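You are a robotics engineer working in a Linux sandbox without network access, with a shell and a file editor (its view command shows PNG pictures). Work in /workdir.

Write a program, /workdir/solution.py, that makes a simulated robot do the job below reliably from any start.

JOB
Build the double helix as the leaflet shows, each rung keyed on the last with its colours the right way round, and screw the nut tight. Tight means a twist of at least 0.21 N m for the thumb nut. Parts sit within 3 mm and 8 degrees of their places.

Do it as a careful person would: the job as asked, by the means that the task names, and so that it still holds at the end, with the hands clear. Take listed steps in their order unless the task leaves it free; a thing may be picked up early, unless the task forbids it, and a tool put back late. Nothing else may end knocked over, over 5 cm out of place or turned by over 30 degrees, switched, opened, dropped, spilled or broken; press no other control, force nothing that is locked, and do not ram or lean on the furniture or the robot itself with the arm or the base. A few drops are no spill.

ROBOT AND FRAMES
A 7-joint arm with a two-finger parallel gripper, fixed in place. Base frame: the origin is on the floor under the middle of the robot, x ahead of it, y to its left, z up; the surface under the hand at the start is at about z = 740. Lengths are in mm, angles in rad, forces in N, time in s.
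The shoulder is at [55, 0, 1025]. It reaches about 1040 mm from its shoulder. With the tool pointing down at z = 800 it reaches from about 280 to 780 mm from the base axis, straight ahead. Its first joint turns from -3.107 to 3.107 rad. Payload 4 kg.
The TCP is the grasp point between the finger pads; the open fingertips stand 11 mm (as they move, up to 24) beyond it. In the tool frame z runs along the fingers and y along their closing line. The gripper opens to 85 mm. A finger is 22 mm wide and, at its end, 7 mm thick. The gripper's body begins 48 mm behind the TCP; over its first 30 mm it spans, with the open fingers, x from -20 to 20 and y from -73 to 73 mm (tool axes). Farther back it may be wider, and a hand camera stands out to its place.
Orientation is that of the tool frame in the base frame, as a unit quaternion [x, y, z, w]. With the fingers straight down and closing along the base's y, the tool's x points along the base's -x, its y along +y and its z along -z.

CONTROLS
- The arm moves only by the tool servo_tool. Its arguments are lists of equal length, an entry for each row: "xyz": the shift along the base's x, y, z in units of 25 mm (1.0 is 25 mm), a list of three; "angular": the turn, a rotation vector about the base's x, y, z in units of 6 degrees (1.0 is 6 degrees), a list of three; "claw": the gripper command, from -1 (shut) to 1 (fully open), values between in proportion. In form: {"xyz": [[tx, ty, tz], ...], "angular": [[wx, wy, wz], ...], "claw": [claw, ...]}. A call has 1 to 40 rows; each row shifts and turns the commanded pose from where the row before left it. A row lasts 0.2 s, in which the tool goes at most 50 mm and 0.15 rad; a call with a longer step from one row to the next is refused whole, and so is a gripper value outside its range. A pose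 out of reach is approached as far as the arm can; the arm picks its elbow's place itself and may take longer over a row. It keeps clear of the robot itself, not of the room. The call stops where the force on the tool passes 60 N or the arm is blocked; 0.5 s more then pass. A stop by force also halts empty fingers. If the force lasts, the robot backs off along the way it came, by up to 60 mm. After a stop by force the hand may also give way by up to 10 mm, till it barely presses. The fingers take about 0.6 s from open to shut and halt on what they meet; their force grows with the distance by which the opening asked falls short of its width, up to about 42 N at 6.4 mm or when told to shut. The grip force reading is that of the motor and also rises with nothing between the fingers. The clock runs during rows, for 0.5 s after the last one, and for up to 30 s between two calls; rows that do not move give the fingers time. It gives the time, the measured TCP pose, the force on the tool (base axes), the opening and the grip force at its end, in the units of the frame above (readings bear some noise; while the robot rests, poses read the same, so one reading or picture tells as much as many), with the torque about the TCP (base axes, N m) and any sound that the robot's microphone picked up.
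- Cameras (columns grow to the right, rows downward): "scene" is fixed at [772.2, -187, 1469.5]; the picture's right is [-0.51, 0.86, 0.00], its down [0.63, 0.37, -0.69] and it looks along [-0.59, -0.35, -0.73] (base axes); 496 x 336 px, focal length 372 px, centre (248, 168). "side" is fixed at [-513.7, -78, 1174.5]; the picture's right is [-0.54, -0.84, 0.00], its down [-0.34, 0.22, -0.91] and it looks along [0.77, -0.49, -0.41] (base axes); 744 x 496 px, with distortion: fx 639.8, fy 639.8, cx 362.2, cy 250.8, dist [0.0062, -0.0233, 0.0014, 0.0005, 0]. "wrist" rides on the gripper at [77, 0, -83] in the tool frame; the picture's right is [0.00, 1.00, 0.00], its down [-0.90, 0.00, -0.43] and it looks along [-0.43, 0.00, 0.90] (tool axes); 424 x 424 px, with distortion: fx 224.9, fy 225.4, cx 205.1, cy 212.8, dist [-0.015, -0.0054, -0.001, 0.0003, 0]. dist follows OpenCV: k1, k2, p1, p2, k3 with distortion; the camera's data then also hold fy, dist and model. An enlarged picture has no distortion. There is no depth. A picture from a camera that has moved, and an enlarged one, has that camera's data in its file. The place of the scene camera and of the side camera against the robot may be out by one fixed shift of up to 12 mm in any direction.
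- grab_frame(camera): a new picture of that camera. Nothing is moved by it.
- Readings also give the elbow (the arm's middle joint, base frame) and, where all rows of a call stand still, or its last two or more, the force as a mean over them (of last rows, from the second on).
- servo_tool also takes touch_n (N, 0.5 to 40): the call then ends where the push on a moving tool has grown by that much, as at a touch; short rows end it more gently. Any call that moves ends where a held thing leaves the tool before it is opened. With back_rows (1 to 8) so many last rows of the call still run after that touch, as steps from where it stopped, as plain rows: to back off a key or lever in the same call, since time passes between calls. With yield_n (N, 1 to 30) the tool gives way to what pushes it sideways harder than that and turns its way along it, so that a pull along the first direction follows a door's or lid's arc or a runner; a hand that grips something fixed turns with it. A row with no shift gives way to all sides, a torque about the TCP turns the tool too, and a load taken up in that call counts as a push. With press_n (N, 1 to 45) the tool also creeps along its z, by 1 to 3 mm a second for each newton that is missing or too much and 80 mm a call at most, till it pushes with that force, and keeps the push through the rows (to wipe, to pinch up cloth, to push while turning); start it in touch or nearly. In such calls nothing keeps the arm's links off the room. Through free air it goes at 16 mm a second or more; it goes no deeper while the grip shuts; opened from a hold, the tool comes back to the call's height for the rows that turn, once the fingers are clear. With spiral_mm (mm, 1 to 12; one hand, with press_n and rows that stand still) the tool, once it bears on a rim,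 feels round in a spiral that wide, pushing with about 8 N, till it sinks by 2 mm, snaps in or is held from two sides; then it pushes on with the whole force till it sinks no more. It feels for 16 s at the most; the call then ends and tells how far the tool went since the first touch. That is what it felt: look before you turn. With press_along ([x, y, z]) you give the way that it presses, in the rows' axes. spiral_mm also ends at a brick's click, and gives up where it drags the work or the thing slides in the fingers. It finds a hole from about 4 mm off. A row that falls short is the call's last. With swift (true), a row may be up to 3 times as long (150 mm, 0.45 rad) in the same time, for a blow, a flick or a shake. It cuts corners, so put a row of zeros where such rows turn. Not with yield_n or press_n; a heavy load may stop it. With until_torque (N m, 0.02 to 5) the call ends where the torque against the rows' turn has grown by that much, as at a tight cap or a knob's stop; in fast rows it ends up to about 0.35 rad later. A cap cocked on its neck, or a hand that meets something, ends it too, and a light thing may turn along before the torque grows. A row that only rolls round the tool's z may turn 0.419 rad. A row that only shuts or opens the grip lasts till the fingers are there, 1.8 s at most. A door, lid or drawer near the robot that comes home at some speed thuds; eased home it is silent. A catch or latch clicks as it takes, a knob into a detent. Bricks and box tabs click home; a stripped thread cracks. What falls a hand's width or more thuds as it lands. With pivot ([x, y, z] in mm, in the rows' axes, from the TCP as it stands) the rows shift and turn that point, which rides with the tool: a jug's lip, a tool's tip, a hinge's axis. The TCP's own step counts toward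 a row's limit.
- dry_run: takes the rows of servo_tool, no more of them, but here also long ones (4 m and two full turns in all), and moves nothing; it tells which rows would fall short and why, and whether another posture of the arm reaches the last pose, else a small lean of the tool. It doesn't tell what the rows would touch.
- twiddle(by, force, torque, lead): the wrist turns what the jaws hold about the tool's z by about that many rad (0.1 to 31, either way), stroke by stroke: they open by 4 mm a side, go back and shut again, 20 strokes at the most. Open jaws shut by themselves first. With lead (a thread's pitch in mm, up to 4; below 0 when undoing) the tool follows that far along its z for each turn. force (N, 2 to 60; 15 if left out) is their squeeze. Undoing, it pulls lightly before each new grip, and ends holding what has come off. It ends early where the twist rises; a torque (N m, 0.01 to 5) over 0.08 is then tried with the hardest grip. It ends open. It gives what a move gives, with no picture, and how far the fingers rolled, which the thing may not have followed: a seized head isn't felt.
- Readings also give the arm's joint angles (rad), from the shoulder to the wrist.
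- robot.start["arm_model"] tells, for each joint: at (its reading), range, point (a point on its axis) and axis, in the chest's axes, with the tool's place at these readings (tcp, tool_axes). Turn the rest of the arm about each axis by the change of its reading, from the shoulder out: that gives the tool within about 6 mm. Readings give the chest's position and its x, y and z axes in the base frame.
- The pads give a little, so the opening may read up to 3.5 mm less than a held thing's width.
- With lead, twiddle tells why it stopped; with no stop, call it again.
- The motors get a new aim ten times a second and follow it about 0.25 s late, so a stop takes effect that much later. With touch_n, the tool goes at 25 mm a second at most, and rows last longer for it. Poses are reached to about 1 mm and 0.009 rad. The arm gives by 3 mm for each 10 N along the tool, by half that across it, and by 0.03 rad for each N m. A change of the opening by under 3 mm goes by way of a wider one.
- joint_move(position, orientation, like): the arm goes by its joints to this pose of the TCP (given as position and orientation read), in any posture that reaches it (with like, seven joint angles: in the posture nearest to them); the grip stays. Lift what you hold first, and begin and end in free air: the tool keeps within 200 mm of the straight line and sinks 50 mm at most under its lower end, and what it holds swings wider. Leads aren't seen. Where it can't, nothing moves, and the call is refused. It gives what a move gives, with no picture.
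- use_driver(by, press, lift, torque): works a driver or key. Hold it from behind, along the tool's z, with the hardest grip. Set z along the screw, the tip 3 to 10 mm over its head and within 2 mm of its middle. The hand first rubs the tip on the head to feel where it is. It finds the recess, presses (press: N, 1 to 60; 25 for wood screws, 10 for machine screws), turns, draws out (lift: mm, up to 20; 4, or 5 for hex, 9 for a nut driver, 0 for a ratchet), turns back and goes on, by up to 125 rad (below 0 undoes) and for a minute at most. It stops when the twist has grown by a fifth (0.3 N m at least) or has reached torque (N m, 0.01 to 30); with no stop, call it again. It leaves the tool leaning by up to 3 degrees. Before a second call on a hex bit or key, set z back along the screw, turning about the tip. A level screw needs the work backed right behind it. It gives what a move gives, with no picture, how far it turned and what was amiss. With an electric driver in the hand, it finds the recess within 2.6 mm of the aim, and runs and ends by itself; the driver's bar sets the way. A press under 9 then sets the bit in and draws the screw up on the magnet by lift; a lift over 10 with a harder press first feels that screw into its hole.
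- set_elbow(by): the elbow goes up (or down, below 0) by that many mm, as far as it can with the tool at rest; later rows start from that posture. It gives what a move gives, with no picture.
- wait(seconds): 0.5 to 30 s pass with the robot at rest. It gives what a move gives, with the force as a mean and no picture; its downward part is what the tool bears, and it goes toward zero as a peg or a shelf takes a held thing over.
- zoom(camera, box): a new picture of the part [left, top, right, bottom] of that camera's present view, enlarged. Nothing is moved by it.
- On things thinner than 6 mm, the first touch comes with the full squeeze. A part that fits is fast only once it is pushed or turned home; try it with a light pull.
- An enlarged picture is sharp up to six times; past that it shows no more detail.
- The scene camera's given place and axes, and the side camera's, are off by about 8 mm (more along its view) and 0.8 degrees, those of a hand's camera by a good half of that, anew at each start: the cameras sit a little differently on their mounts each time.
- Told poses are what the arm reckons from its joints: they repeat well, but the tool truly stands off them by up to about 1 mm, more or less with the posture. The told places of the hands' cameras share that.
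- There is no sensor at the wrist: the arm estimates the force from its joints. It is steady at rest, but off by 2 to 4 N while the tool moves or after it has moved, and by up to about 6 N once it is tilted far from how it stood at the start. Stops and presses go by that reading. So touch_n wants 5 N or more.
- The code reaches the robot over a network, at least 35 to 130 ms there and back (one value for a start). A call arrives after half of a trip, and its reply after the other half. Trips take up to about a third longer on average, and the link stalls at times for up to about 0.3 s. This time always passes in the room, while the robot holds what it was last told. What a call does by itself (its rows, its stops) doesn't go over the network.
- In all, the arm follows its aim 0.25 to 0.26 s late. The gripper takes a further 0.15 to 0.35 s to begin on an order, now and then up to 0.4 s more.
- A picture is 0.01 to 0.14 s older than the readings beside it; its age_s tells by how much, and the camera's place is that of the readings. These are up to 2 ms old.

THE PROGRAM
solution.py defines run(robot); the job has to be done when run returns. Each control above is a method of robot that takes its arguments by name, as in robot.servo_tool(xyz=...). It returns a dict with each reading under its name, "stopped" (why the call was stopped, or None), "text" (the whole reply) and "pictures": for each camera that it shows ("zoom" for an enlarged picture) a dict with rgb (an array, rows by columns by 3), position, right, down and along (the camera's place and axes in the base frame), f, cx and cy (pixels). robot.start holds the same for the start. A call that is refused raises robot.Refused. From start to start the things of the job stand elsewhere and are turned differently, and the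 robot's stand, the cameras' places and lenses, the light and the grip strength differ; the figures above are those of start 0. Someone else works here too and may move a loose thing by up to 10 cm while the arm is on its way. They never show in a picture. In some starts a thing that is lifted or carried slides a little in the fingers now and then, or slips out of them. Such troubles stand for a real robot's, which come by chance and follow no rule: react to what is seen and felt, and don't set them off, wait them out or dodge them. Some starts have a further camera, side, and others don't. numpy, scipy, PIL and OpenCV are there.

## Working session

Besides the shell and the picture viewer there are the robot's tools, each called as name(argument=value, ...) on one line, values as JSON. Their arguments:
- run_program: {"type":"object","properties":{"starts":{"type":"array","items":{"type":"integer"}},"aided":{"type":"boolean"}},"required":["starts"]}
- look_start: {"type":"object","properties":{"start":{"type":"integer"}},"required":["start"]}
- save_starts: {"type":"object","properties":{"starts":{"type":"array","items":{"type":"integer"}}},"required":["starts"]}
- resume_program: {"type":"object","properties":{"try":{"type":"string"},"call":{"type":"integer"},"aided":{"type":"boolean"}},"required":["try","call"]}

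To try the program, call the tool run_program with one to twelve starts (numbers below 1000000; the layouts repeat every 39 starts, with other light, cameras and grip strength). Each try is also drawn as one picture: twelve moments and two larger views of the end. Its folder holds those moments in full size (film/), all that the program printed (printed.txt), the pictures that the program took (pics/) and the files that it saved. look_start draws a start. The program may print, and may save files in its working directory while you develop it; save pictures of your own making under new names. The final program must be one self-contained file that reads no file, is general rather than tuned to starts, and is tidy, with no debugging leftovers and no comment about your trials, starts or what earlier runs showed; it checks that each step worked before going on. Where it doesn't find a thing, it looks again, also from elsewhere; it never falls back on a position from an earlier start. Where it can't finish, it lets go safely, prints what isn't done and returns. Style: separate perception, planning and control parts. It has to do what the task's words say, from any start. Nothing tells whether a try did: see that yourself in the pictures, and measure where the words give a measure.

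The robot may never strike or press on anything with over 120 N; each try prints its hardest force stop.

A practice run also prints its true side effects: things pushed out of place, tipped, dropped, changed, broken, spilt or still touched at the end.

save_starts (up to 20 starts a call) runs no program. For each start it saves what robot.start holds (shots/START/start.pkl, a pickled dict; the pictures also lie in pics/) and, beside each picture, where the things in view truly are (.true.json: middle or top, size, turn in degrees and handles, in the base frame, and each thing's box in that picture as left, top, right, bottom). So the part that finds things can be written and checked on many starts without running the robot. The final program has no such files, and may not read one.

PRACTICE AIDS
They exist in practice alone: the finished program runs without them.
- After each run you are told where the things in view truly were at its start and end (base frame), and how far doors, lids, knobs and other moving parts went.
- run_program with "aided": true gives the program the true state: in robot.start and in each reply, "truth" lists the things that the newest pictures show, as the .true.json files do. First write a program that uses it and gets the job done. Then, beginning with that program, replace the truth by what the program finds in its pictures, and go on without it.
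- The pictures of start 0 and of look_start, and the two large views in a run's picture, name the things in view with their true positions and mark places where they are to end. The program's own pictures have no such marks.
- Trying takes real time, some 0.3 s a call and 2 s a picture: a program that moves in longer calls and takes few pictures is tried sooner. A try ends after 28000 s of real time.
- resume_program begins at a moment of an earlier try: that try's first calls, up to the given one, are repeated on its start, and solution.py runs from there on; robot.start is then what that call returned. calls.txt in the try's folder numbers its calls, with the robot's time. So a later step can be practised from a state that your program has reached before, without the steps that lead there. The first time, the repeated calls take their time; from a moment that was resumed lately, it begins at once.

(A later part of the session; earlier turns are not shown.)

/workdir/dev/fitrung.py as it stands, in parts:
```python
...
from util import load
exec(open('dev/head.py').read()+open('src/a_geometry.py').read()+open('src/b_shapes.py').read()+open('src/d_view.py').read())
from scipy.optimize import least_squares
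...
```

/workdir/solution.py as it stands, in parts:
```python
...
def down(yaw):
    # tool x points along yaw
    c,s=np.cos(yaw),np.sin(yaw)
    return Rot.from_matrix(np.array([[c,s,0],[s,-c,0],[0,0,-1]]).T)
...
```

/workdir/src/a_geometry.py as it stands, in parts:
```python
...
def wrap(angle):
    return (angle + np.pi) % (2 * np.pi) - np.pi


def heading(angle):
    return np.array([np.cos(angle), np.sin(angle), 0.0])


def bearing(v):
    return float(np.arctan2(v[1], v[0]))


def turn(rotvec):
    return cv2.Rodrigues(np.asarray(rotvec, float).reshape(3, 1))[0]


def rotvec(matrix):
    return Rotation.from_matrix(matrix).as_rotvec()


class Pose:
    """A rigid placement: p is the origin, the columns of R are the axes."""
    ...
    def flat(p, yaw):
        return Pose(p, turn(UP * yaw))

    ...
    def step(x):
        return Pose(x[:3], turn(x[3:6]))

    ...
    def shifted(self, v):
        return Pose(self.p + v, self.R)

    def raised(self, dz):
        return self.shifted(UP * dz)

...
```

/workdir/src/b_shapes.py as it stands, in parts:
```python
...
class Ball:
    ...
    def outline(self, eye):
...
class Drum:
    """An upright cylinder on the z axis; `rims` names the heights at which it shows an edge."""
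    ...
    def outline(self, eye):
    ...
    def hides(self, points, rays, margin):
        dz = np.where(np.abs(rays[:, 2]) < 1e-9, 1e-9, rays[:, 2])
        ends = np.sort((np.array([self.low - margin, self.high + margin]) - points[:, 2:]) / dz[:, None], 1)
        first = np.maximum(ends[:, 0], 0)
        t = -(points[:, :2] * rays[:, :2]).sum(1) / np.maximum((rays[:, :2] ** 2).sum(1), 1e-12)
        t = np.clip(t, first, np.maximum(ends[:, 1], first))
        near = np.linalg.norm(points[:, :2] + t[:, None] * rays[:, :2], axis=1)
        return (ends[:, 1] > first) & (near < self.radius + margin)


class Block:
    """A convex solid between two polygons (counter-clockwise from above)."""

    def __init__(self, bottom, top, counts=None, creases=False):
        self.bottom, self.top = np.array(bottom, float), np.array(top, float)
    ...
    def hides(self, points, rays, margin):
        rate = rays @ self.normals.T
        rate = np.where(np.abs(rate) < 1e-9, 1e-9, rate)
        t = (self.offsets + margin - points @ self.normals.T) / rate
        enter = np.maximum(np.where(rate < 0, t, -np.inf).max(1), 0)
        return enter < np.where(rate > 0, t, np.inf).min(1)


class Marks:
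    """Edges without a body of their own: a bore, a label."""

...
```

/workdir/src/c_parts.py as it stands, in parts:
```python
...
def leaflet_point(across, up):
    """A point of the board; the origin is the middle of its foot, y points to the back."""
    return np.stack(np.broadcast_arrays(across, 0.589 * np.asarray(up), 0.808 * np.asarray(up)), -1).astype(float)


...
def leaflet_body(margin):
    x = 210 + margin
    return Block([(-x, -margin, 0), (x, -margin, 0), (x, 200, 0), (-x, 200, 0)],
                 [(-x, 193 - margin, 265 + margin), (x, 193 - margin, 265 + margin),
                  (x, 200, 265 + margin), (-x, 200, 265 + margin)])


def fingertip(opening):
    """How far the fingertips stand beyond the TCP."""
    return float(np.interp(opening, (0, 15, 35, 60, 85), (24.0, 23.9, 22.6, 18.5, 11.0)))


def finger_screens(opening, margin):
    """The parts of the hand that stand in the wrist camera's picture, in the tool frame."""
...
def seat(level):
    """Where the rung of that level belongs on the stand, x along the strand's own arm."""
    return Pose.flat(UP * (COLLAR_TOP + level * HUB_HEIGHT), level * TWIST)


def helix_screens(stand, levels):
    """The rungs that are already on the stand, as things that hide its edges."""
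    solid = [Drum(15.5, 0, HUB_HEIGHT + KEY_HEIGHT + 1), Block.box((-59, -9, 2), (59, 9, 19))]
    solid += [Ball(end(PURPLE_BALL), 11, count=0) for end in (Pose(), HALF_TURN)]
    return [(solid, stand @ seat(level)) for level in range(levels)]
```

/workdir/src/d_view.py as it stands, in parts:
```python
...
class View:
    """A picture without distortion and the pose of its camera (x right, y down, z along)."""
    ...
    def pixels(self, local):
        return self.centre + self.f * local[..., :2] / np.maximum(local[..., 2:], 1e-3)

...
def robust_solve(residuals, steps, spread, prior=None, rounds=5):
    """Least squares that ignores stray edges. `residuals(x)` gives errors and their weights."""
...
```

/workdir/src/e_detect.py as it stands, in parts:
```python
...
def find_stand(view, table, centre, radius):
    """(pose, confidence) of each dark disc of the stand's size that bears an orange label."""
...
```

```bash
cd /workdir; python3 - <<'EOF'
import re
p='src/b_shapes.py'; s=open(p).read()
s=s.replace('''        return (ends[:, 1] > first) & (near < self.radius + margin)
''','''        return (ends[:, 1] > first) & (near < self.radius + margin)

    def distance(self, points):
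        out = np.hypot(points[:, 0], points[:, 1]) - self.radius
        over = points[:, 2] - self.high
        return np.where((out > 0) & (over > 0), np.hypot(out, over), np.maximum(out, over))
''')
s=s.replace('''        return enter < np.where(rate > 0, t, np.inf).min(1)
''','''        return enter < np.where(rate > 0, t, np.inf).min(1)

    def distance(self, points):
        return (points @ self.normals.T - self.offsets).max(1)
''')
open(p,'w').write(s)
EOF
cat > src/f_calib.py <<'EOF'
# --------------------------------------------------------------------------
# Perception: where the wrist camera really sits
# --------------------------------------------------------------------------

def calibrate(sightings, stand, mount):
    """Solve for the camera's offset on its mount and the stand's pose.

    `sightings` pairs the views from one place with the stand's pose as fitted to them alone.
    Returns the mount, the stand and the largest disagreement (mm) that is left.
    """
    marks = np.array([(60, 0, 14), (-60, 0, 14), (0, 60, 14), (0, -60, 14), (0, 0, ROD_TOP), (0, 0, ROD_TOP)])
    seen = [(views[0].told, (views[0].pose.inv() @ pose)(marks)) for views, pose in sightings]

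    def placed(x):
        return mount @ Pose.step(x), Pose.flat(stand.p + x[6:9], stand.yaw + x[9])

    def misses(x):
        camera, model = placed(x)
        return np.concatenate([((told @ camera)(local) - model(marks)).ravel() for told, local in seen])

    stiffness = (0.3 / np.array([5, 5, 5, 0.01, 0.01, 0.01, 50, 50, 1.0, 1])) ** 2
    offset = np.r_[mount.p, rotvec(mount.R), 0, 0, stand.p[2] - TABLE_Z, 0]
    x = robust_solve(lambda x: (misses(x), 1.0), [0.01] * 3 + [1e-4] * 3 + [0.01] * 3 + [1e-4], 3.0,
                     (stiffness, offset))
    return (*placed(x), float(np.abs(misses(x)).max()))
EOF
cat > src/g_plan.py <<'EOF'
# --------------------------------------------------------------------------
# Planning: grips, reach, clearance and routes
# --------------------------------------------------------------------------

LEAN = np.radians(20)       # keeps the hand's body off the rod down to the lowest seat
RUNG_OPENING = 30.0
NUT_OPENING = 48.0
HOVER = 55.0                # height over a grip from which the hand looks and sets out
DOWNWARD = np.diag([1.0, -1.0, -1.0])


def tool_axes(yaw, lean=0.0, side=0.0):
    """Fingers down and the camera toward `yaw`; the body leans that way by `lean`, to the left by `side`."""
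    return turn(UP * yaw) @ turn((-side, 0, 0)) @ turn((0, lean, 0)) @ DOWNWARD


def rung_grip(lean=LEAN, side=0.0):
    """The tool's pose on a rung's +x arm, between the hub and the purple ball."""
    axes = tool_axes(0, lean, side)
    tips = np.array([28 - 9 * lean, 0, 2.5 + 11 * abs(np.sin(lean)) + 17 * abs(np.sin(side))])
    return Pose(tips - fingertip(ARM_WIDTH) * axes[:, 2], axes)


def nut_grip(yaw, lean=0.0):
    """The tool's pose on the nut, with the pads' middle line through the middle of the knob."""
    axes = tool_axes(yaw, lean)
    beyond = (9.0 - 11 * abs(np.sin(lean))) / np.cos(lean)
    return Pose(UP * 12 - (fingertip(NUT_WIDTH) - beyond) * axes[:, 2], axes)


class Reach:
    """What the arm can do with its elbow up."""

    def __init__(self, start):
        model = start["arm_model"]
        chest = Pose(start["chest position"], np.array(start["chest axes"]).T)
        joints = chest(model["point"])
        self.shoulder = np.array([*joints[0, :2], joints[1, 2]])
        self.upper, self.fore, self.hand = (
            np.linalg.norm(a - b) for a, b in ((joints[3], joints[1]), (joints[5], joints[3]),
                                               (chest(model["tcp"]), joints[5])))
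        self.longest = self.upper + self.fore

    def wrist(self, pose):
        return pose.p - self.hand * pose.R[:, 2] - self.shoulder

    def posture(self, pose):
        """Shoulder to wrist distance, the wrist's bend (all of it, and the part along the arm) and its roll."""
        wrist = self.wrist(pose)
        span = np.linalg.norm(wrist)
        corner = np.arccos(np.clip((span ** 2 + self.fore ** 2 - self.upper ** 2) / (2 * span * self.fore), -1, 1))
        pitch = np.arcsin(wrist[2] / span) - corner
        out = heading(bearing(wrist))
        forearm = out * np.cos(pitch) + UP * np.sin(pitch)
        axis = np.cross(forearm, pose.R[:, 2])
        roll = np.arctan2(-axis @ pose.R[:, 0], -axis @ pose.R[:, 1])
        return span, np.arccos(forearm @ pose.R[:, 2]), axis @ np.cross(UP, out), roll

    def strain(self, pose):
        """Zero in comfort, rising toward the joints' ends, infinite beyond them."""
        span, bend, forward, roll = self.posture(pose)
        margins = np.array([(self.longest - 7 - span) / 40, (span - 275) / 50, (1.95 - bend) / 0.15,
                            (forward - 0.1) / 0.25])
        if margins.min() < 0:
            return np.inf
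        return float((np.maximum(1 - margins, 0) ** 2).sum() + 0.7 * max(abs(roll) - 2.9, 0) / 0.25)

    def within(self, pose):
        """The pose, moved toward or away from the shoulder until the arm has some room left."""
        wrist = self.wrist(pose)
        radius = np.hypot(wrist[0], wrist[1])
        near, far = (np.sqrt(max(span ** 2 - wrist[2] ** 2, 200.0 ** 2)) for span in (285, self.longest - 14))
        return pose.shifted(heading(bearing(wrist)) * (np.clip(radius, near, far) - radius))

    def swing(self, a, roll, b):
        """The turn about the vertical from a to b that keeps the last joint (now at `roll`) in its range."""
        here, there = bearing(self.wrist(a)), bearing(self.wrist(b))
        target = self.posture(b)[3]
        return (wrap(there - here) + target + wrap(b.yaw - there - target)
                - roll - wrap(a.yaw - here - roll))


def hand_spheres(opening, load=None):
    """Centres (tool frame) and radii of spheres that enclose the hand and its load."""
    half, tip = opening / 2, fingertip(opening)
    spheres = [(0, 0, z, 42) for z in (-115, -150, -190, -230)] + [(0, 0, -300, 55)]
    spheres += [(-38, 0, -92, 20), (-38, 0, -112, 20), (79, 0, -93, 24), (52, 0, -115, 14)]
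    for s in (-1, 1):
        spheres += [(x, s * (half + 4), z, 7) for x in (-5, 5) for z in (tip - 6, tip - 16, tip - 26)]
        spheres += [(0, s * (half + 14), tip - 44, 20), (0, s * (43 + 0.25 * half), -62, 22),
                    (0, s * 20, -72, 28), (58, s * 25, -150, 28)]
    if load is not None:
        spheres += [(*load((x, 0, 12)), 16) for x in (-50, -25, 0, 25, 50)]
    spheres = np.array(spheres, float)
    return spheres[:, :3], spheres[:, 3]


class Thing:
    """A loose part on the table. A rung's kind is the colour of its +x arm."""

    def __init__(self, kind, pose):
        self.kind, self.pose = kind, pose

    @property
    def body(self):
        return Drum(16, 0, NUT_HEIGHT) if self.kind == "nut" else RUNG_BODY

    def by_arm(self, colour):
        """The rung's pose with x along the arm of that colour, or None if it has none."""
        if colour == self.kind:
            return self.pose
        return self.pose @ HALF_TURN if colour == PARTNER.get(self.kind) else None


RUNG_BODY = Block.box((-58, -22, 0), (58, 22, 25))


class Scene:
    """What is known of the table."""

    def __init__(self):
        self.table = TABLE_Z
        self.stand = None
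        self.levels = 0
        self.leaflet = None
        self.things = []
        self.ground = None

    def mark_ground(self, robot_at):
        """The job's things and the robot outline the ground that is free of other people's things."""
        points = [t.pose.p for t in self.things] + [self.stand.p, robot_at]
        points += list(self.leaflet(leaflet_point([-210, 210], 150)))
        points = np.array(points)[:, :2]
        if self.ground is not None:
            points = np.vstack([points, self.ground.points[self.ground.vertices]])
        self.ground = ConvexHull(points)

    def overhang(self, points):
        """How far points lie outside that ground."""
        planes = self.ground.equations
        return (np.atleast_2d(points)[:, :2] @ planes[:, :2].T + planes[:, 2]).max(1)

    def obstacles(self, without=()):
        solids = [(t.body, t.pose) for t in self.things if t not in without]
        if self.leaflet is not None:
            solids.append((LEAFLET_BODY, self.leaflet))
        if self.stand is not None and "stand" not in without:
            top = COLLAR_TOP + self.levels * HUB_HEIGHT + 9
            solids += [(Drum(70, 0, 17), self.stand), (Drum(5, 0, ROD_TOP + NUT_HEIGHT), self.stand),
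                       (Drum(59 if self.levels else 15, 0, top), self.stand)]
        return solids

    def clearance(self, poses, opening, load=None, without=()):
        """The least gap between the hand, at each of the poses, and the things on the table."""
        centres, radii = hand_spheres(opening, load)
        points, radii = np.vstack([pose(centres) for pose in poses]), np.tile(radii, len(poses))
        gaps = np.full(len(points), 200.0)
        for solid, place in self.obstacles(without):
            gaps = np.minimum(gaps, solid.distance(place.inv()(points)) - radii)
        if self.ground is not None:
            low = points[:, 2] - radii < self.table + 270
            gaps[low] = np.minimum(gaps, 150 - self.overhang(points) - radii)[low]
        return gaps.reshape(len(poses), -1).min(1)


LEAFLET_BODY = leaflet_body(5)


def pose_cost(scene, reach, poses, opening, without=()):
    """How awkward it is to hold these poses: infinite if one is out of reach or touches something."""
    strain = max(reach.strain(pose) for pose in poses)
    if not np.isfinite(strain):
        return np.inf
    gap = scene.clearance(poses, opening, without=without).min()
    return strain + 2 * max(1 - gap / 25, 0) ** 2 if gap > 4 else np.inf


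def route(scene, reach, a, roll, b, opening, load=None, without=()):
    """Poses from a to b: up, round the shoulder at the lowest height that is clear, and down."""
    swing = reach.swing(a, roll, b)
    polar = [(np.linalg.norm(v[:2]), bearing(v)) for v in (a.p - reach.shoulder, b.p - reach.shoulder)]
    arc = wrap(polar[1][1] - polar[0][1])
    level_a, level_b = turn(-UP * a.yaw) @ a.R, turn(-UP * b.yaw) @ b.R
    lean = rotvec(level_b @ level_a.T)
    count = int(max(np.linalg.norm(b.p - a.p) / 20, abs(swing) / 0.1, np.linalg.norm(lean) / 0.1)) + 2

    def across(s, z, inward):
        radius = polar[0][0] + s * (polar[1][0] - polar[0][0]) - inward * np.sin(np.pi * s)
        p = reach.shoulder + radius * heading(polar[0][1] + s * arc)
        return Pose((p[0], p[1], z), turn(UP * (a.yaw + s * swing)) @ turn(s * lean) @ level_a)

    def column(pose, z):
        return [reach.within(pose.raised(dz)) for dz in np.linspace(0, z - pose.p[2], int((z - pose.p[2]) / 20) + 2)[1:]]

    ends = scene.clearance([a, b], opening, load, without)
    best = None
    lowest = max(a.p[2], b.p[2])
    for z in np.arange(lowest, max(lowest, scene.table + 350) + 1, 30):
        for inward in (0, 70, 140, -70):
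            legs = [column(a, z), [reach.within(across(s, z, inward)) for s in np.linspace(0, 1, count)[1:]],
                    column(b, z)[-2::-1] + [b]]
            poses = [pose for leg in legs for pose in leg]
            away = np.array([[sum(np.multiply(pose.gap(end), (1, 100))) for end in (a, b)] for pose in poses])
            wanted = np.minimum((ends - 6 + 0.1 * away).min(1), 22)
            spare = (scene.clearance(poses, opening, load, without) - wanted).min()
            if spare >= 0:
                return legs
            if best is None or spare > best[0]:
                best = spare, legs
    return best[1] if best[0] > -10 else None
EOF
cat > src/h_control.py <<'EOF'
# --------------------------------------------------------------------------
# Control: the hand and the cameras
# --------------------------------------------------------------------------

class Hand:
    """Moves the tool. `aim` follows the commanded pose and `pose` the measured one."""

    def __init__(self, robot):
        self.robot, self.claw = robot, 1.0
        self.take(robot.start, anchor=True)

    def take(self, reply, anchor=False):
        self.reply = reply
        self.pose = Pose(reply["position"], Rotation.from_quat(reply["orientation"]).as_matrix())
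        self.opening, self.roll = reply["opening"], reply["joint angles"][6]
        if anchor:
            self.aim = self.pose

    def follow(self, poses, step=40.0, **options):
        """Go through the poses, in rows of at most `step` mm. Tells whether the last one was reached."""
        shifts, turns, last = [], [], self.aim
        for pose in poses:
            shift, spin = pose.p - last.p, rotvec(pose.R @ last.R.T)
            count = int(max(np.linalg.norm(shift) / step, np.linalg.norm(spin) / 0.14)) + 1
            shifts += [(shift / count / 25).tolist()] * count
            turns += [(spin / count / np.radians(6)).tolist()] * count
            last = pose
        self.aim = last
        for i in range(0, len(shifts), 40):
            rows = shifts[i:i + 40]
            self.take(self.robot.servo_tool(xyz=rows, angular=turns[i:i + 40], claw=[self.claw] * len(rows),
                                            **options))
            if self.reply["stopped"]:
                break
        distance, angle = self.pose.gap(self.aim)
        if self.reply["stopped"] or distance > 3 or angle > 0.03:
            self.aim = self.pose
            return False
        return True

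    def go(self, pose, step=25.0, **options):
        return self.follow([pose], step, **options)

    def settle(self):
        self.take(self.robot.wait(seconds=0.6))

    def open_to(self, opening):
        self.claw = float(np.clip(opening / 42.5 - 1, -1, 1))
        still = [[0.0, 0.0, 0.0]] * 2
        self.take(self.robot.servo_tool(xyz=still, angular=still, claw=[self.claw] * 2))

    def shut(self):
        self.open_to(0)


class Eyes:
    """Takes pictures; those of the wrist camera come with the calibrated mount and the fingers' outline."""

    def __init__(self, robot, hand):
        self.robot, self.hand = robot, hand
        self.mount, self.calibrated = Pose(), False
        self.first = View(robot.start["pictures"]["wrist"])
        self.camera = hand.pose.inv() @ self.first.told

    def wrist_view(self, picture, screens):
        fingers = finger_screens(self.hand.opening, 1.0 if self.calibrated else 9.0)
        return View(picture, self.mount, [(fingers, self.hand.pose), *screens])

    def frame(self, camera="wrist", screens=()):
        picture = self.robot.grab_frame(camera=camera)["pictures"][camera]
        return self.wrist_view(picture, screens) if camera == "wrist" else View(picture)

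    def close_up(self, points, margin, screens=()):
        """An enlarged picture of the wrist camera around the points, with `margin` mm to spare."""
        local = (self.hand.pose @ self.camera @ self.mount).inv()(np.atleast_2d(points))
        uv, spare = self.first.pixels(local), margin * self.first.f / np.maximum(local[:, 2:], 30)
        low, high = (uv - spare).min(0), (uv + spare).max(0)
        size = np.array(self.first.rgb.shape[1::-1])
        side = np.clip((high - low).max(), size.max() / 6, size.min())
        corner = np.clip((low + high - side) / 2, 0, size - side)
        box = np.clip([*corner, *(corner + side)], 0, size.max()).round(1).tolist()
        return self.wrist_view(self.robot.zoom(camera="wrist", box=box)["pictures"]["zoom"], screens)
EOF
cat > dev/build.sh <<'EOF'
#!/bin/bash
# usage: build.sh [extra files]
cd /workdir; python3 - "$@" <<'PY'
import glob,sys
open('solution.py','w').write('\n\n'.join(open(f).read() for f in sorted(glob.glob('src/*.py'))+sys.argv[1:]))
PY
python3 -m py_compile solution.py
EOF
chmod +x dev/build.sh
cat > dev/x1.py <<'EOF'
def show(tag,h):
    o=h.reply; print(tag,o['position'],'err',(h.pose.p-h.aim.p).round(1),'F',o['force'],o['ft_torque'],o['opening'],o['gripper_force'],o['stopped'],np.round(o['joint angles'],2),o['time'],[l for l in o['text'].split('\n') if l.split(':')[0] not in ('time','position','orientation','force','ft_torque','opening','gripper_force','joint angles','elbow','chest position','chest axes',"joints allow a turn about the tool's z of")])
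def P(p): return '%s %s'%(p.p.round(2),np.degrees(rotvec(turn(-UP*p.yaw)@p.R))[:2].round(2))+' yaw %.2f'%np.degrees(p.yaw)
FREE=(10,10,10,.05,.05,.05)
def run(robot):
    np.set_printoptions(suppress=True,precision=2,linewidth=200)
    hand=Hand(robot); eyes=Eyes(robot,hand); reach=Reach(robot.start); scene=Scene()
    T=robot.start['truth']
    pose=lambda t:Pose.flat((*t['centre'][:2],740),np.radians(t['yaw']))
    scene.stand=pose([t for t in T if 'stand' in t['name']][0])
    scene.leaflet=pose([t for t in T if 'leaflet' in t['name']][0])@Pose((0,-96.5,0))
    scene.things=[Thing(t['name'].split()[0],pose(t)) for t in T if 'rung' in t['name']]
    def travel(b,load=None,without=()):
        legs=route(scene,reach,hand.aim,hand.roll,b,hand.opening,load,without)
        ok=hand.follow([p for l in legs for p in l+[l[-1]]]); hand.settle(); show('travel %s pred %s'%(ok,np.round(reach.posture(b),2)),hand)
    sight=[]; out=bearing(scene.stand.p-reach.shoulder)
    for dy,lean in ((2.6,.35),(1.3,0),(0,-.25),(-1.4,.1),(-2.6,.35)):
        R=tool_axes(out+dy,lean)
        travel(reach.within(Pose(scene.stand.p+heading(out+dy)*(30+lean*20)+UP*280,R)))
        v=eyes.frame(); s,q=max(find_stand(v,740,scene.stand.p,150),key=lambda f:f[1])
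        vs=[eyes.close_up(s.p+UP*10,80),eyes.close_up(s.p+UP*200,22)]
        s,q1=fit(vs[:1],STAND,s,(3,2,1,.6),(10,10,10,.01,.01,.1))
        s,q2=fit(vs,STAND,s,(4,3,2,1,.6,.4),FREE); print(P(s),q,q1,q2)
        sight.append((vs,s))
    eyes.mount,scene.stand,miss=calibrate(sight,scene.stand,Pose()); eyes.calibrated=True
    print('mount',eyes.mount.p,np.degrees(rotvec(eyes.mount.R)),P(scene.stand),miss)
    for level in range(2):
        best=[]
        for colour,half in ((STRAND[level],Pose()),(PARTNER[STRAND[level]],HALF_TURN)):
            place=scene.stand@seat(level)@half
            c1=pose_cost(scene,reach,[place@rung_grip(),(place@rung_grip()).raised(240)],24,('stand',))
            for t in scene.things:
                if t.by_arm(colour) is not None:
                    g=t.by_arm(colour)@rung_grip()
                    best.append((c1+pose_cost(scene,reach,[g,g.raised(HOVER)],30,(t,)),c1,colour,t,half))
        print([(round(b[0],2),round(b[1],2),b[2]) for b in best])
        _,_,colour,t,half=min(best,key=lambda b:b[0])
        hand.open_to(30); r=t.by_arm(colour)
        travel((r@rung_grip()).raised(HOVER))
        v=eyes.close_up(r([(-50,0,10),(50,0,10)]),22)
        r,q=fit([v],RUNG,r,(3,2,1,.6,.4),(10,10,2,.002,.002,.1)); print('rung',P(r),q)
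        g=Pose.flat(r.p,r.yaw)@rung_grip()
        hand.go(g.raised(15)); hand.go(g,step=5,touch_n=10); show('at grip',hand)
        def inhand(r):
            v=eyes.close_up(r([(0,0,17),(50,0,10),(50,16,19)]),12)
            r,q=fit([v],RUNG,r,(2,1,.6,.3),FREE); print('  held',P(r),'in tool',P(hand.pose.inv()@r),q); return hand.pose.inv()@r
        load=inhand(r)
        hand.shut(); show('shut',hand); load=inhand(hand.pose@load)
        scene.things.remove(t)
        hand.go(g.raised(HOVER)); show('lift',hand); load=inhand(hand.pose@load)
        def over(z): return scene.stand@Pose.flat(UP*z,level*TWIST)@half@load.inv()
        travel(over(ROD_TOP+45),load); load=inhand(hand.pose@load)
        sc=helix_screens(scene.stand,level)+[(RUNG,hand.pose@load)]
        vs=[eyes.close_up(scene.stand.p+UP*10,80,sc),eyes.close_up(scene.stand.p+UP*200,22,sc)]
        s,q=fit(vs,STAND,scene.stand,(2,1,.6,.4),(10,10,2,.003,.003,.1)); print('stand',P(s),'tip',s(UP*214),q)
        scene.stand=Pose.flat(s(UP*214)-UP*214,s.yaw)
        for z in (20,10,4):
            w=over(ROD_TOP+z); err=(hand.pose@load).p-(hand.aim@load).p
            hand.go(w,step=8); show('hover bore err %s'%((hand.pose@load).p-scene.stand.p).round(2),hand)
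        robot.zoom(camera='side',box=[365,130,415,180])
        load=inhand(hand.pose@load)
        hand.go(over(ROD_TOP-20),step=3,touch_n=6); show('in',hand); inhand(hand.pose@load)
        z=COLLAR_TOP+17*level
        hand.go(over(z+8),step=5,touch_n=7); show('down',hand); inhand(hand.pose@load)
        robot.zoom(camera='side',box=[300,130,480,310])
        hand.go(over(z-2),step=2,touch_n=6); show('seat',hand); inhand(hand.pose@load)
        hand.open_to(24); show('open',hand); r=hand.pose@load; inhand(r)
        hand.go(hand.aim.raised(45)); scene.levels+=1
        v=eyes.close_up(r([(-50,0,10),(50,0,10)]),22)
        r,q=fit([v],RUNG,r,(3,2,1,.6,.4),FREE); print('placed',P(scene.stand.inv()@r),q)
        hand.go(hand.aim.shifted(r.R[:,0]*40))
EOF
dev/build.sh dev/x1.py
```

```text
(no output)
```

run_program(starts=[0], aided=true)

```text
start 0: the program ran to its end; ended at 160 s after 99 calls; force stops 0; side effects: none; picture: runs/007_start0/film.png
truly, at the start (base frame, mm): helix stand middle [178.0, -559.0, 847.0], turned -75.0 degrees; red and yellow rung middle [282.0, -351.0, 752.0], turned 82.0 degrees; green and blue rung middle [-152.0, -507.0, 752.0], turned -149.0 degrees; red and yellow rung middle [23.0, -546.0, 753.0], turned -89.0 degrees; green and blue rung middle [550.0, -512.0, 753.0], turned -75.0 degrees; green and blue rung middle [176.0, -363.0, 753.0], turned -20.0 degrees; red and yellow rung middle [311.0, -576.0, 753.0], turned 95.0 degrees; green and blue rung middle [18.0, -367.0, 753.0], turned 120.0 degrees; red and yellow rung middle [-46.0, -586.0, 753.0], turned -98.0 degrees; red and yellow rung middle [402.0, -553.0, 753.0], turned -86.0 degrees; green and blue rung middle [417.0, -370.0,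 753.0], turned -81.0 degrees; thumb nut middle [375.0, -681.0, 749.0], turned 58.0 degrees; helix leaflet middle [68.0, -816.0, 873.0], turned 166.0 degrees
truly, at the end (base frame, mm): helix stand middle [178.0, -560.0, 847.0], turned -75.0 degrees; red and yellow rung middle [282.0, -351.0, 752.0], turned 82.0 degrees; green and blue rung middle [-152.0, -507.0, 752.0], turned -149.0 degrees; red and yellow rung middle [23.0, -546.0, 753.0], turned -89.0 degrees; green and blue rung middle [178.0, -560.0, 795.0], turned -38.0 degrees; green and blue rung middle [176.0, -363.0, 753.0], turned -20.0 degrees; red and yellow rung middle [311.0, -576.0, 753.0], turned 95.0 degrees; green and blue rung middle [18.0, -367.0, 753.0], turned 120.0 degrees; red and yellow rung middle [-46.0, -586.0, 753.0], turned -98.0 degrees; red and yellow rung middle [177.0, -560.0, 778.0], turned -74.0 degrees; green and blue rung middle [417.0, -370.0, 753.0], turned -81.0 degrees; thumb nut middle [375.0, -681.0, 749.0], turned 58.0 degrees; helix leaflet middle [68.0, -816.0, 873.0], turned 166.0 degrees
55556
hover bore err [  1.29  -0.78 234.61] [153.5, -540.4, 1001.6] err [ 1.4 -0.9  0.8] F [0.8, 1.0, -1.4] [-0.22, -0.05, -0.04] 13.9 41.8 None [-0.79  0.82  1.48  1.52 -1.16  1.54 -1.54] 133.7 []
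hover bore err [  1.19  -0.68 224.61] [153.4, -540.3, 991.6] err [ 1.3 -0.8  0.8] F [0.5, 1.2, 0.8] [-0.34, -0.04, 0.13] 13.9 41.6 None [-0.79  0.83  1.47  1.54 -1.17  1.53 -1.53] 134.6 []
hover bore err [  1.09  -0.78 217.91] [153.3, -540.4, 984.9] err [ 1.2 -0.9  0.1] F [0.8, 0.3, 1.9] [-0.09, -0.01, 0.1] 13.9 41.9 None [-0.79  0.84  1.46  1.55 -1.17  1.52 -1.52] 135.4 []
  held [ 178.75 -560.67  957.47] [-0.13 -0.27] yaw 141.50 in tool [-21.57   0.28  36.69] [176.78   0.16] yaw -0.22 0.8968253968253969
in [152.8, -540.1, 974.5] err [0. 0. 0.] F [-0.7, 1.0, -0.9] [-0.29, -0.1, 0.14] 13.9 42.4 stopped in row 6: the force on the tool changed by as much as was asked; the commanded pose now lies on the row's line, as far along as the tool got [-0.8   0.85  1.45  1.57 -1.18  1.5  -1.5 ] 137.5 ["stopped in row 6: the force on the tool changed by as much as was asked; the commanded pose now lies on the row's line, as far along as the tool got"]
  held [ 178.17 -560.25  946.75] [-0.12 -0.33] yaw 141.55 in tool [-21.41   0.32  36.9 ] [176.76   0.17] yaw -0.23 0.872
down [153.0, -539.6, 959.4] err [0. 0. 0.] F [-0.6, 2.2, -0.4] [-0.18, -0.09, 0.11] 13.9 41.5 stopped in row 5: the force on the tool changed by as much as was asked; the commanded pose now lies on the row's line, as far along as the tool got [-0.8   0.86  1.43  1.6  -1.2   1.47 -1.48] 139.2 ["stopped in row 5: the force on the tool changed by as much as was asked; the commanded pose now lies on the row's line, as far along as the tool got"]
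  held [ 178.28 -559.66  931.48] [-0.09 -0.33] yaw 141.59 in tool [-21.24   0.35  37.01] [176.78   0.16] yaw -0.28 0.832
seat [153.0, -540.0, 810.6] err [0. 0. 0.] F [-1.0, 4.6, 5.7] [-0.19, -0.15, 0.19] 13.9 41.6 None [-0.86  1.07  1.25  1.77 -1.46  1.29 -1.24] 155.9 []
  held [ 177.49 -559.86  783.21] [ 0.16 -0.31] yaw 141.68 in tool [-20.43  -0.11  36.43] [177.03   0.06] yaw -0.28 0.71900826446281
open [152.8, -540.1, 810.6] err [-0.2 -0.1  0. ] F [0.9, 0.8, 0.5] [-0.28, 0.0, 0.18] 23.6 0.0 None [-0.86  1.07  1.25  1.77 -1.46  1.29 -1.24] 157.8 ['mean force: [0.83, 0.7, 0.55]']
  held [ 177.5  -559.94  783.23] [-0.   -0.13] yaw 141.71 in tool [-20.57   0.03  36.46] [176.92   0.11] yaw -0.30 0.8426966292134831
placed [ 0.17  0.17 43.82] [ 0.02 -0.16] yaw -143.88 0.728
```

```bash
cd /workdir; cat $(ls -d runs/* | tail -1)/printed.txt
```

```text
travel True pred [537.15   0.98   0.8   -2.31] [190.2, -523.9, 1020.2] err [0.1 0.1 0.2] F [-0.1, 0.9, -0.8] [-0.21, -0.05, 0.11] 85.2 0.1 None [-0.39  0.84  1.61  1.56 -0.86  1.26 -3.06] 7.0 ['mean force: [0.09, 0.91, -0.85]']
[ 185.85 -563.27  744.64] [-0.57 -0.12] yaw -77.22 0.36609336609336607 0.2814569536423841 0.3049095607235142
travel True pred [655.25   1.5    1.    -1.25] [209.2, -558.7, 1020.1] err [1.3 2.2 0.1] F [-0.8, 1.0, 1.2] [-0.05, -0.15, 0.13] 85.2 0.0 None [-1.15  0.69  0.35  0.97 -0.22  1.52  1.38] 20.9 ['mean force: [-0.6, 0.95, 1.11]']
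[ 173.03 -560.49  744.65] [-0.03  0.4 ] yaw -74.50 0.6732673267326733 0.6626506024096386 0.856492027334852
travel True pred [597.69   1.1    0.89  -0.  ] [184.4, -581.0, 1020.0] err [1.2 2.5 0. ] F [1.4, 1.2, -0.7] [-0.27, 0.07, 0.12] 85.2 0.1 None [-1.01  0.57  0.63  1.28 -0.4   1.16  0.28] 27.1 ['mean force: [1.33, 1.4, -0.84]']
[ 174.81 -554.05  743.2 ] [0.29 0.17] yaw -74.52 0.6548223350253807 0.8492753623188406 0.8548387096774194
travel True pred [659.18   1.54   0.99   1.29] [149.8, -569.2, 1020.0] err [1.5 1.6 0. ] F [-0.1, 0.7, 1.3] [-0.09, 0.03, 0.04] 85.2 0.1 None [-1.11  0.78  0.88  0.96 -0.66  1.66 -0.98] 33.2 ['mean force: [-0.15, 0.77, 1.0]']
[ 181.01 -556.51  744.66] [ 0.19 -0.35] yaw -74.44 0.6014492753623188 0.8678678678678678 0.8394495412844036
travel False pred [537.15   0.98   0.8    2.31] [154.9, -527.8, 1020.1] err [0.2 0.  0.1] F [-0.6, 1.0, -0.4] [-0.25, -0.33, 0.17] 85.2 0.2 None [-2.26  0.87 -1.55  1.51  0.9   1.24  3.06] 47.5 ['mean force: [-0.73, 1.06, -0.35]']
[ 180.52 -560.69  745.42] [-0.26 -0.29] yaw -74.62 0.6073170731707317 0.8211920529801324 0.8397932816537468
mount [-3.56 -5.03  2.62] [0.21 0.29 0.22] [ 177.72 -559.44  739.36] [0. 0.] yaw -74.67 10.318754833970985
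[(inf, inf, 'red'), (inf, inf, 'red'), (np.float64(inf), inf, 'red'), (inf, inf, 'red'), (inf, inf, 'red'), (inf, 0.42, 'yellow'), (inf, 0.42, 'yellow'), (inf, 0.42, 'yellow'), (inf, 0.42, 'yellow'), (np.float64(0.45), 0.42, 'yellow')]
travel False pred [538.8    0.58   0.52  -2.26] [258.0, -526.4, 960.5] err [-0.1  0.   0.2] F [-1.2, 0.2, 1.3] [-0.01, -0.11, 0.09] 30.4 0.1 None [-1.1   0.96  0.2   0.66 -0.04  1.85  0.37] 61.0 ['mean force: [-1.33, 0.15, 1.32]']
rung [ 402.61 -552.35  739.54] [-0.02 -0.01] yaw 94.03 0.9770114942528736
at grip [400.2, -519.5, 768.9] err [-0.1 -0.1  0.6] F [1.4, 0.9, 0.3] [-0.1, 0.05, 0.21] 30.4 0.0 None [-1.02  0.89 -0.21  1.54  0.72  0.55  1.96] 66.8 []
  held [ 402.36 -552.9   739.8 ] [0.1  0.02] yaw 93.99 in tool [-21.57  -0.22  38.75] [-177.08    0.06] yaw -0.02 0.9306930693069307
shut [400.2, -519.5, 768.8] err [-0.1 -0.1  0.5] F [-0.2, 0.8, -0.1] [-0.26, -0.17, 0.23] 13.9 41.8 None [-1.02  0.89 -0.21  1.54  0.73  0.54  1.96] 68.3 ['mean force: [-0.17, 0.72, -0.04]']
  held [ 402.74 -553.    740.08] [0.32 0.06] yaw 94.28 in tool [-21.83  -0.09  38.43] [-176.9     0.12] yaw 0.18 0.9491525423728814
lift [400.6, -519.8, 824.3] err [ 0.3 -0.4  1. ] F [-0.1, 1.4, -2.1] [-0.4, -0.04, 0.1] 13.9 41.8 None [-1.06  0.8  -0.28  1.51  0.67  0.66  2.04] 69.6 []
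  held [ 403.24 -553.4   795.17] [0.03 0.11] yaw 94.31 in tool [-21.78  -0.04  38.86] [-177.19    0.04] yaw 0.23 0.9338842975206612
travel True pred [523.93   0.89   0.78   3.04] [169.1, -527.2, 1028.1] err [ 0.4 -0.2  0.5] F [0.6, 0.8, -1.7] [-0.27, -0.24, 0.06] 13.9 42.4 None [-1.8   0.4  -0.6   1.55  0.28  0.92  3.  ] 77.7 ['mean force: [0.59, 0.68, -1.45]']
  held [ 178.29 -559.58  999.13] [-0.3  -0.14] yaw 105.71 in tool [-21.99  -0.09  38.58] [177.31   0.01] yaw 0.09 0.9230769230769231
stand [ 177.39 -559.39  739.67] [-0.02  0.11] yaw -74.48 tip [ 177.59 -559.76  953.67] 0.8260869565217391
hover bore err [  0.29  -0.5  234.77] [168.6, -527.9, 1003.4] err [-0.  -0.7  0.8] F [-0.2, 0.7, 0.4] [-0.09, -0.14, 0.29] 13.9 42.0 None [-1.85  0.44 -0.66  1.6   0.35  0.86  2.93] 79.5 []
hover bore err [  0.79  -0.01 223.86] [169.2, -527.4, 992.5] err [ 0.6 -0.2 -0.1] F [-0.1, 1.1, -0.2] [-0.21, -0.05, 0.23] 13.9 41.9 None [-1.84  0.45 -0.65  1.62  0.36  0.83  2.92] 80.5 []
hover bore err [  0.39  -0.6  218.87] [168.7, -528.0, 987.5] err [ 0.1 -0.8  0.9] F [0.0, 1.0, 0.5] [-0.31, -0.04, 0.2] 13.9 41.3 None [-1.84  0.45 -0.65  1.64  0.37  0.82  2.92] 81.3 []
  held [ 177.7  -559.8   958.44] [ 0.35 -0.31] yaw 105.74 in tool [-21.38  -0.22  38.46] [-176.53    0.21] yaw 0.08 0.8130081300813008
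in [168.4, -527.9, 962.2] err [-0.1 -0.1 -0.4] F [-1.2, 3.0, 0.2] [-0.06, -0.05, 0.19] 13.9 42.0 None [-1.87  0.5  -0.7   1.68  0.45  0.75  2.85] 83.9 []
  held [ 177.79 -560.23  933.38] [-0.38 -0.08] yaw 105.73 in tool [-21.93  -0.23  38.51] [-176.73    0.16] yaw 0.03 0.75
down [168.3, -527.9, 960.8] err [0. 0. 0.] F [-0.8, 1.0, -0.3] [-0.23, -0.23, 0.21] 13.9 42.6 stopped in row 2: the force on the tool changed by as much as was asked; the commanded pose now lies on the row's line, as far along as the tool got [-1.87  0.5  -0.7   1.69  0.45  0.74  2.85] 85.2 ["stopped in row 2: the force on the tool changed by as much as was asked; the commanded pose now lies on the row's line, as far along as the tool got"]
  held [ 177.75 -559.81  932.13] [-0.62  0.05] yaw 105.82 in tool [-21.5   -0.09  38.3 ] [-176.98    0.09] yaw 0.03 0.775
seat [168.3, -527.8, 960.7] err [0. 0. 0.] F [-0.9, 1.7, -0.3] [-0.3, -0.09, 0.14] 13.9 41.8 stopped in row 3: the force on the tool changed by as much as was asked; the commanded pose now lies on the row's line, as far along as the tool got [-1.87  0.5  -0.7   1.69  0.45  0.74  2.85] 86.6 ["stopped in row 3: the force on the tool changed by as much as was asked; the commanded pose now lies on the row's line, as far along as the tool got"]
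  held [ 177.66 -559.71  932.01] [-0.65  0.07] yaw 105.81 in tool [-21.47  -0.18  38.31] [-177.01    0.08] yaw 0.04 0.7983193277310925
open [168.9, -528.7, 960.6] err [ 0.6 -0.9 -0.1] F [-0.4, 1.0, 0.1] [-0.22, -0.31, 0.13] 23.6 0.2 None [-1.87  0.5  -0.7   1.69  0.45  0.74  2.85] 88.1 ['mean force: [-0.45, 1.63, 0.16]', 'heard: thud']
  held [ 178.85 -562.59  930.72] [-1.31  0.21] yaw 105.62 in tool [-23.01  -0.16  40.13] [177.05   0.08] yaw 0.23 0.32222222222222224
placed [ -1.59   0.46 193.57] [-2.11 -1.28] yaw 179.47 0.17509727626459143
[(inf, inf, 'green'), (inf, inf, 'green'), (np.float64(inf), inf, 'green'), (inf, inf, 'green'), (inf, inf, 'green'), (np.float64(0.11), 0.0, 'blue'), (0.0, 0.0, 'blue'), (0.95, 0.0, 'blue'), (np.float64(0.09), 0.0, 'blue'), (0.43, 0.0, 'blue')]
travel False pred [597.52   0.72   0.63  -2.32] [538.3, -481.3, 1006.9] err [-0.4 -0.2  0.1] F [0.3, 0.8, -0.5] [-0.1, 0.06, 0.18] 29.5 0.1 None [-0.25  1.27  2.01  1.03 -1.55  1.75 -3.06] 108.0 ['mean force: [0.59, 0.98, -0.33]']
rung [ 549.56 -512.11  739.69] [ 0.03 -0.04] yaw 105.64 0.9473684210526315
at grip [541.0, -480.9, 767.6] err [ 0.3 -0.6 -0.8] F [-0.1, 0.0, 1.3] [-0.12, -0.09, 0.22] 29.5 0.0 None [-0.15  1.64  1.84  1.31 -1.76  1.47 -3.01] 111.9 []
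  held [ 549.85 -511.86  739.85] [0.15 0.06] yaw 105.57 in tool [-20.97   0.34  36.97] [177.28   0.02] yaw -0.03 0.9313725490196079
shut [540.8, -480.9, 767.5] err [ 0.1 -0.6 -0.9] F [0.0, -0.3, 1.9] [-0.01, -0.1, 0.18] 13.9 42.3 None [-0.15  1.64  1.84  1.31 -1.76  1.47 -3.01] 113.5 ['mean force: [-0.11, -0.25, 2.13]']
  held [ 549.47 -511.85  739.94] [0.1  0.03] yaw 105.90 in tool [-20.98   0.17  36.78] [177.12   0.07] yaw -0.38 0.9112903225806451
lift [539.7, -480.6, 822.9] err [-1.  -0.3 -0.5] F [0.3, 0.7, -2.9] [-0.24, -0.08, 0.2] 13.9 41.6 None [-0.16  1.56  1.9   1.29 -1.7   1.55 -3.01] 114.8 []
  held [ 548.57 -511.56  795.31] [-0.26 -0.02] yaw 105.93 in tool [-21.03   0.36  36.83] [176.74   0.17] yaw -0.41 0.904
travel False pred [555.8    1.06   0.84   2.16] [430.7, -540.8, 957.7] err [0.1 0.  0.1] F [-0.1, 0.7, 1.9] [-0.16, 0.05, 0.15] 13.9 41.4 None [-1.08  1.24  1.35  0.02 -1.67  2.04 -1.1 ] 125.4 ['mean force: [-0.26, 0.42, 2.02]']
  held [ 446.81 -513.03  930.  ] [ 1.27 -0.4 ] yaw -119.03 in tool [-21.15   0.32  36.75] [176.85   0.14] yaw -0.20 0.808
stand [ 177.36 -559.68  739.36] [-0.01 -0.01] yaw -74.48 tip [ 177.4  -559.62  953.36] 0.5555555555555556
hover bore err [  1.29  -0.78 234.61] [153.5, -540.4, 1001.6] err [ 1.4 -0.9  0.8] F [0.8, 1.0, -1.4] [-0.22, -0.05, -0.04] 13.9 41.8 None [-0.79  0.82  1.48  1.52 -1.16  1.54 -1.54] 133.7 []
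hover bore err [  1.19  -0.68 224.61] [153.4, -540.3, 991.6] err [ 1.3 -0.8  0.8] F [0.5, 1.2, 0.8] [-0.34, -0.04, 0.13] 13.9 41.6 None [-0.79  0.83  1.47  1.54 -1.17  1.53 -1.53] 134.6 []
hover bore err [  1.09  -0.78 217.91] [153.3, -540.4, 984.9] err [ 1.2 -0.9  0.1] F [0.8, 0.3, 1.9] [-0.09, -0.01, 0.1] 13.9 41.9 None [-0.79  0.84  1.46  1.55 -1.17  1.52 -1.52] 135.4 []
  held [ 178.75 -560.67  957.47] [-0.13 -0.27] yaw 141.50 in tool [-21.57   0.28  36.69] [176.78   0.16] yaw -0.22 0.8968253968253969
in [152.8, -540.1, 974.5] err [0. 0. 0.] F [-0.7, 1.0, -0.9] [-0.29, -0.1, 0.14] 13.9 42.4 stopped in row 6: the force on the tool changed by as much as was asked; the commanded pose now lies on the row's line, as far along as the tool got [-0.8   0.85  1.45  1.57 -1.18  1.5  -1.5 ] 137.5 ["stopped in row 6: the force on the tool changed by as much as was asked; the commanded pose now lies on the row's line, as far along as the tool got"]
  held [ 178.17 -560.25  946.75] [-0.12 -0.33] yaw 141.55 in tool [-21.41   0.32  36.9 ] [176.76   0.17] yaw -0.23 0.872
down [153.0, -539.6, 959.4] err [0. 0. 0.] F [-0.6, 2.2, -0.4] [-0.18, -0.09, 0.11] 13.9 41.5 stopped in row 5: the force on the tool changed by as much as was asked; the commanded pose now lies on the row's line, as far along as the tool got [-0.8   0.86  1.43  1.6  -1.2   1.47 -1.48] 139.2 ["stopped in row 5: the force on the tool changed by as much as was asked; the commanded pose now lies on the row's line, as far along as the tool got"]
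  held [ 178.28 -559.66  931.48] [-0.09 -0.33] yaw 141.59 in tool [-21.24   0.35  37.01] [176.78   0.16] yaw -0.28 0.832
seat [153.0, -540.0, 810.6] err [0. 0. 0.] F [-1.0, 4.6, 5.7] [-0.19, -0.15, 0.19] 13.9 41.6 None [-0.86  1.07  1.25  1.77 -1.46  1.29 -1.24] 155.9 []
  held [ 177.49 -559.86  783.21] [ 0.16 -0.31] yaw 141.68 in tool [-20.43  -0.11  36.43] [177.03   0.06] yaw -0.28 0.71900826446281
open [152.8, -540.1, 810.6] err [-0.2 -0.1  0. ] F [0.9, 0.8, 0.5] [-0.28, 0.0, 0.18] 23.6 0.0 None [-0.86  1.07  1.25  1.77 -1.46  1.29 -1.24] 157.8 ['mean force: [0.83, 0.7, 0.55]']
  held [ 177.5  -559.94  783.23] [-0.   -0.13] yaw 141.71 in tool [-20.57   0.03  36.46] [176.92   0.11] yaw -0.30 0.8426966292134831
placed [ 0.17  0.17 43.82] [ 0.02 -0.16] yaw -143.88 0.728
```

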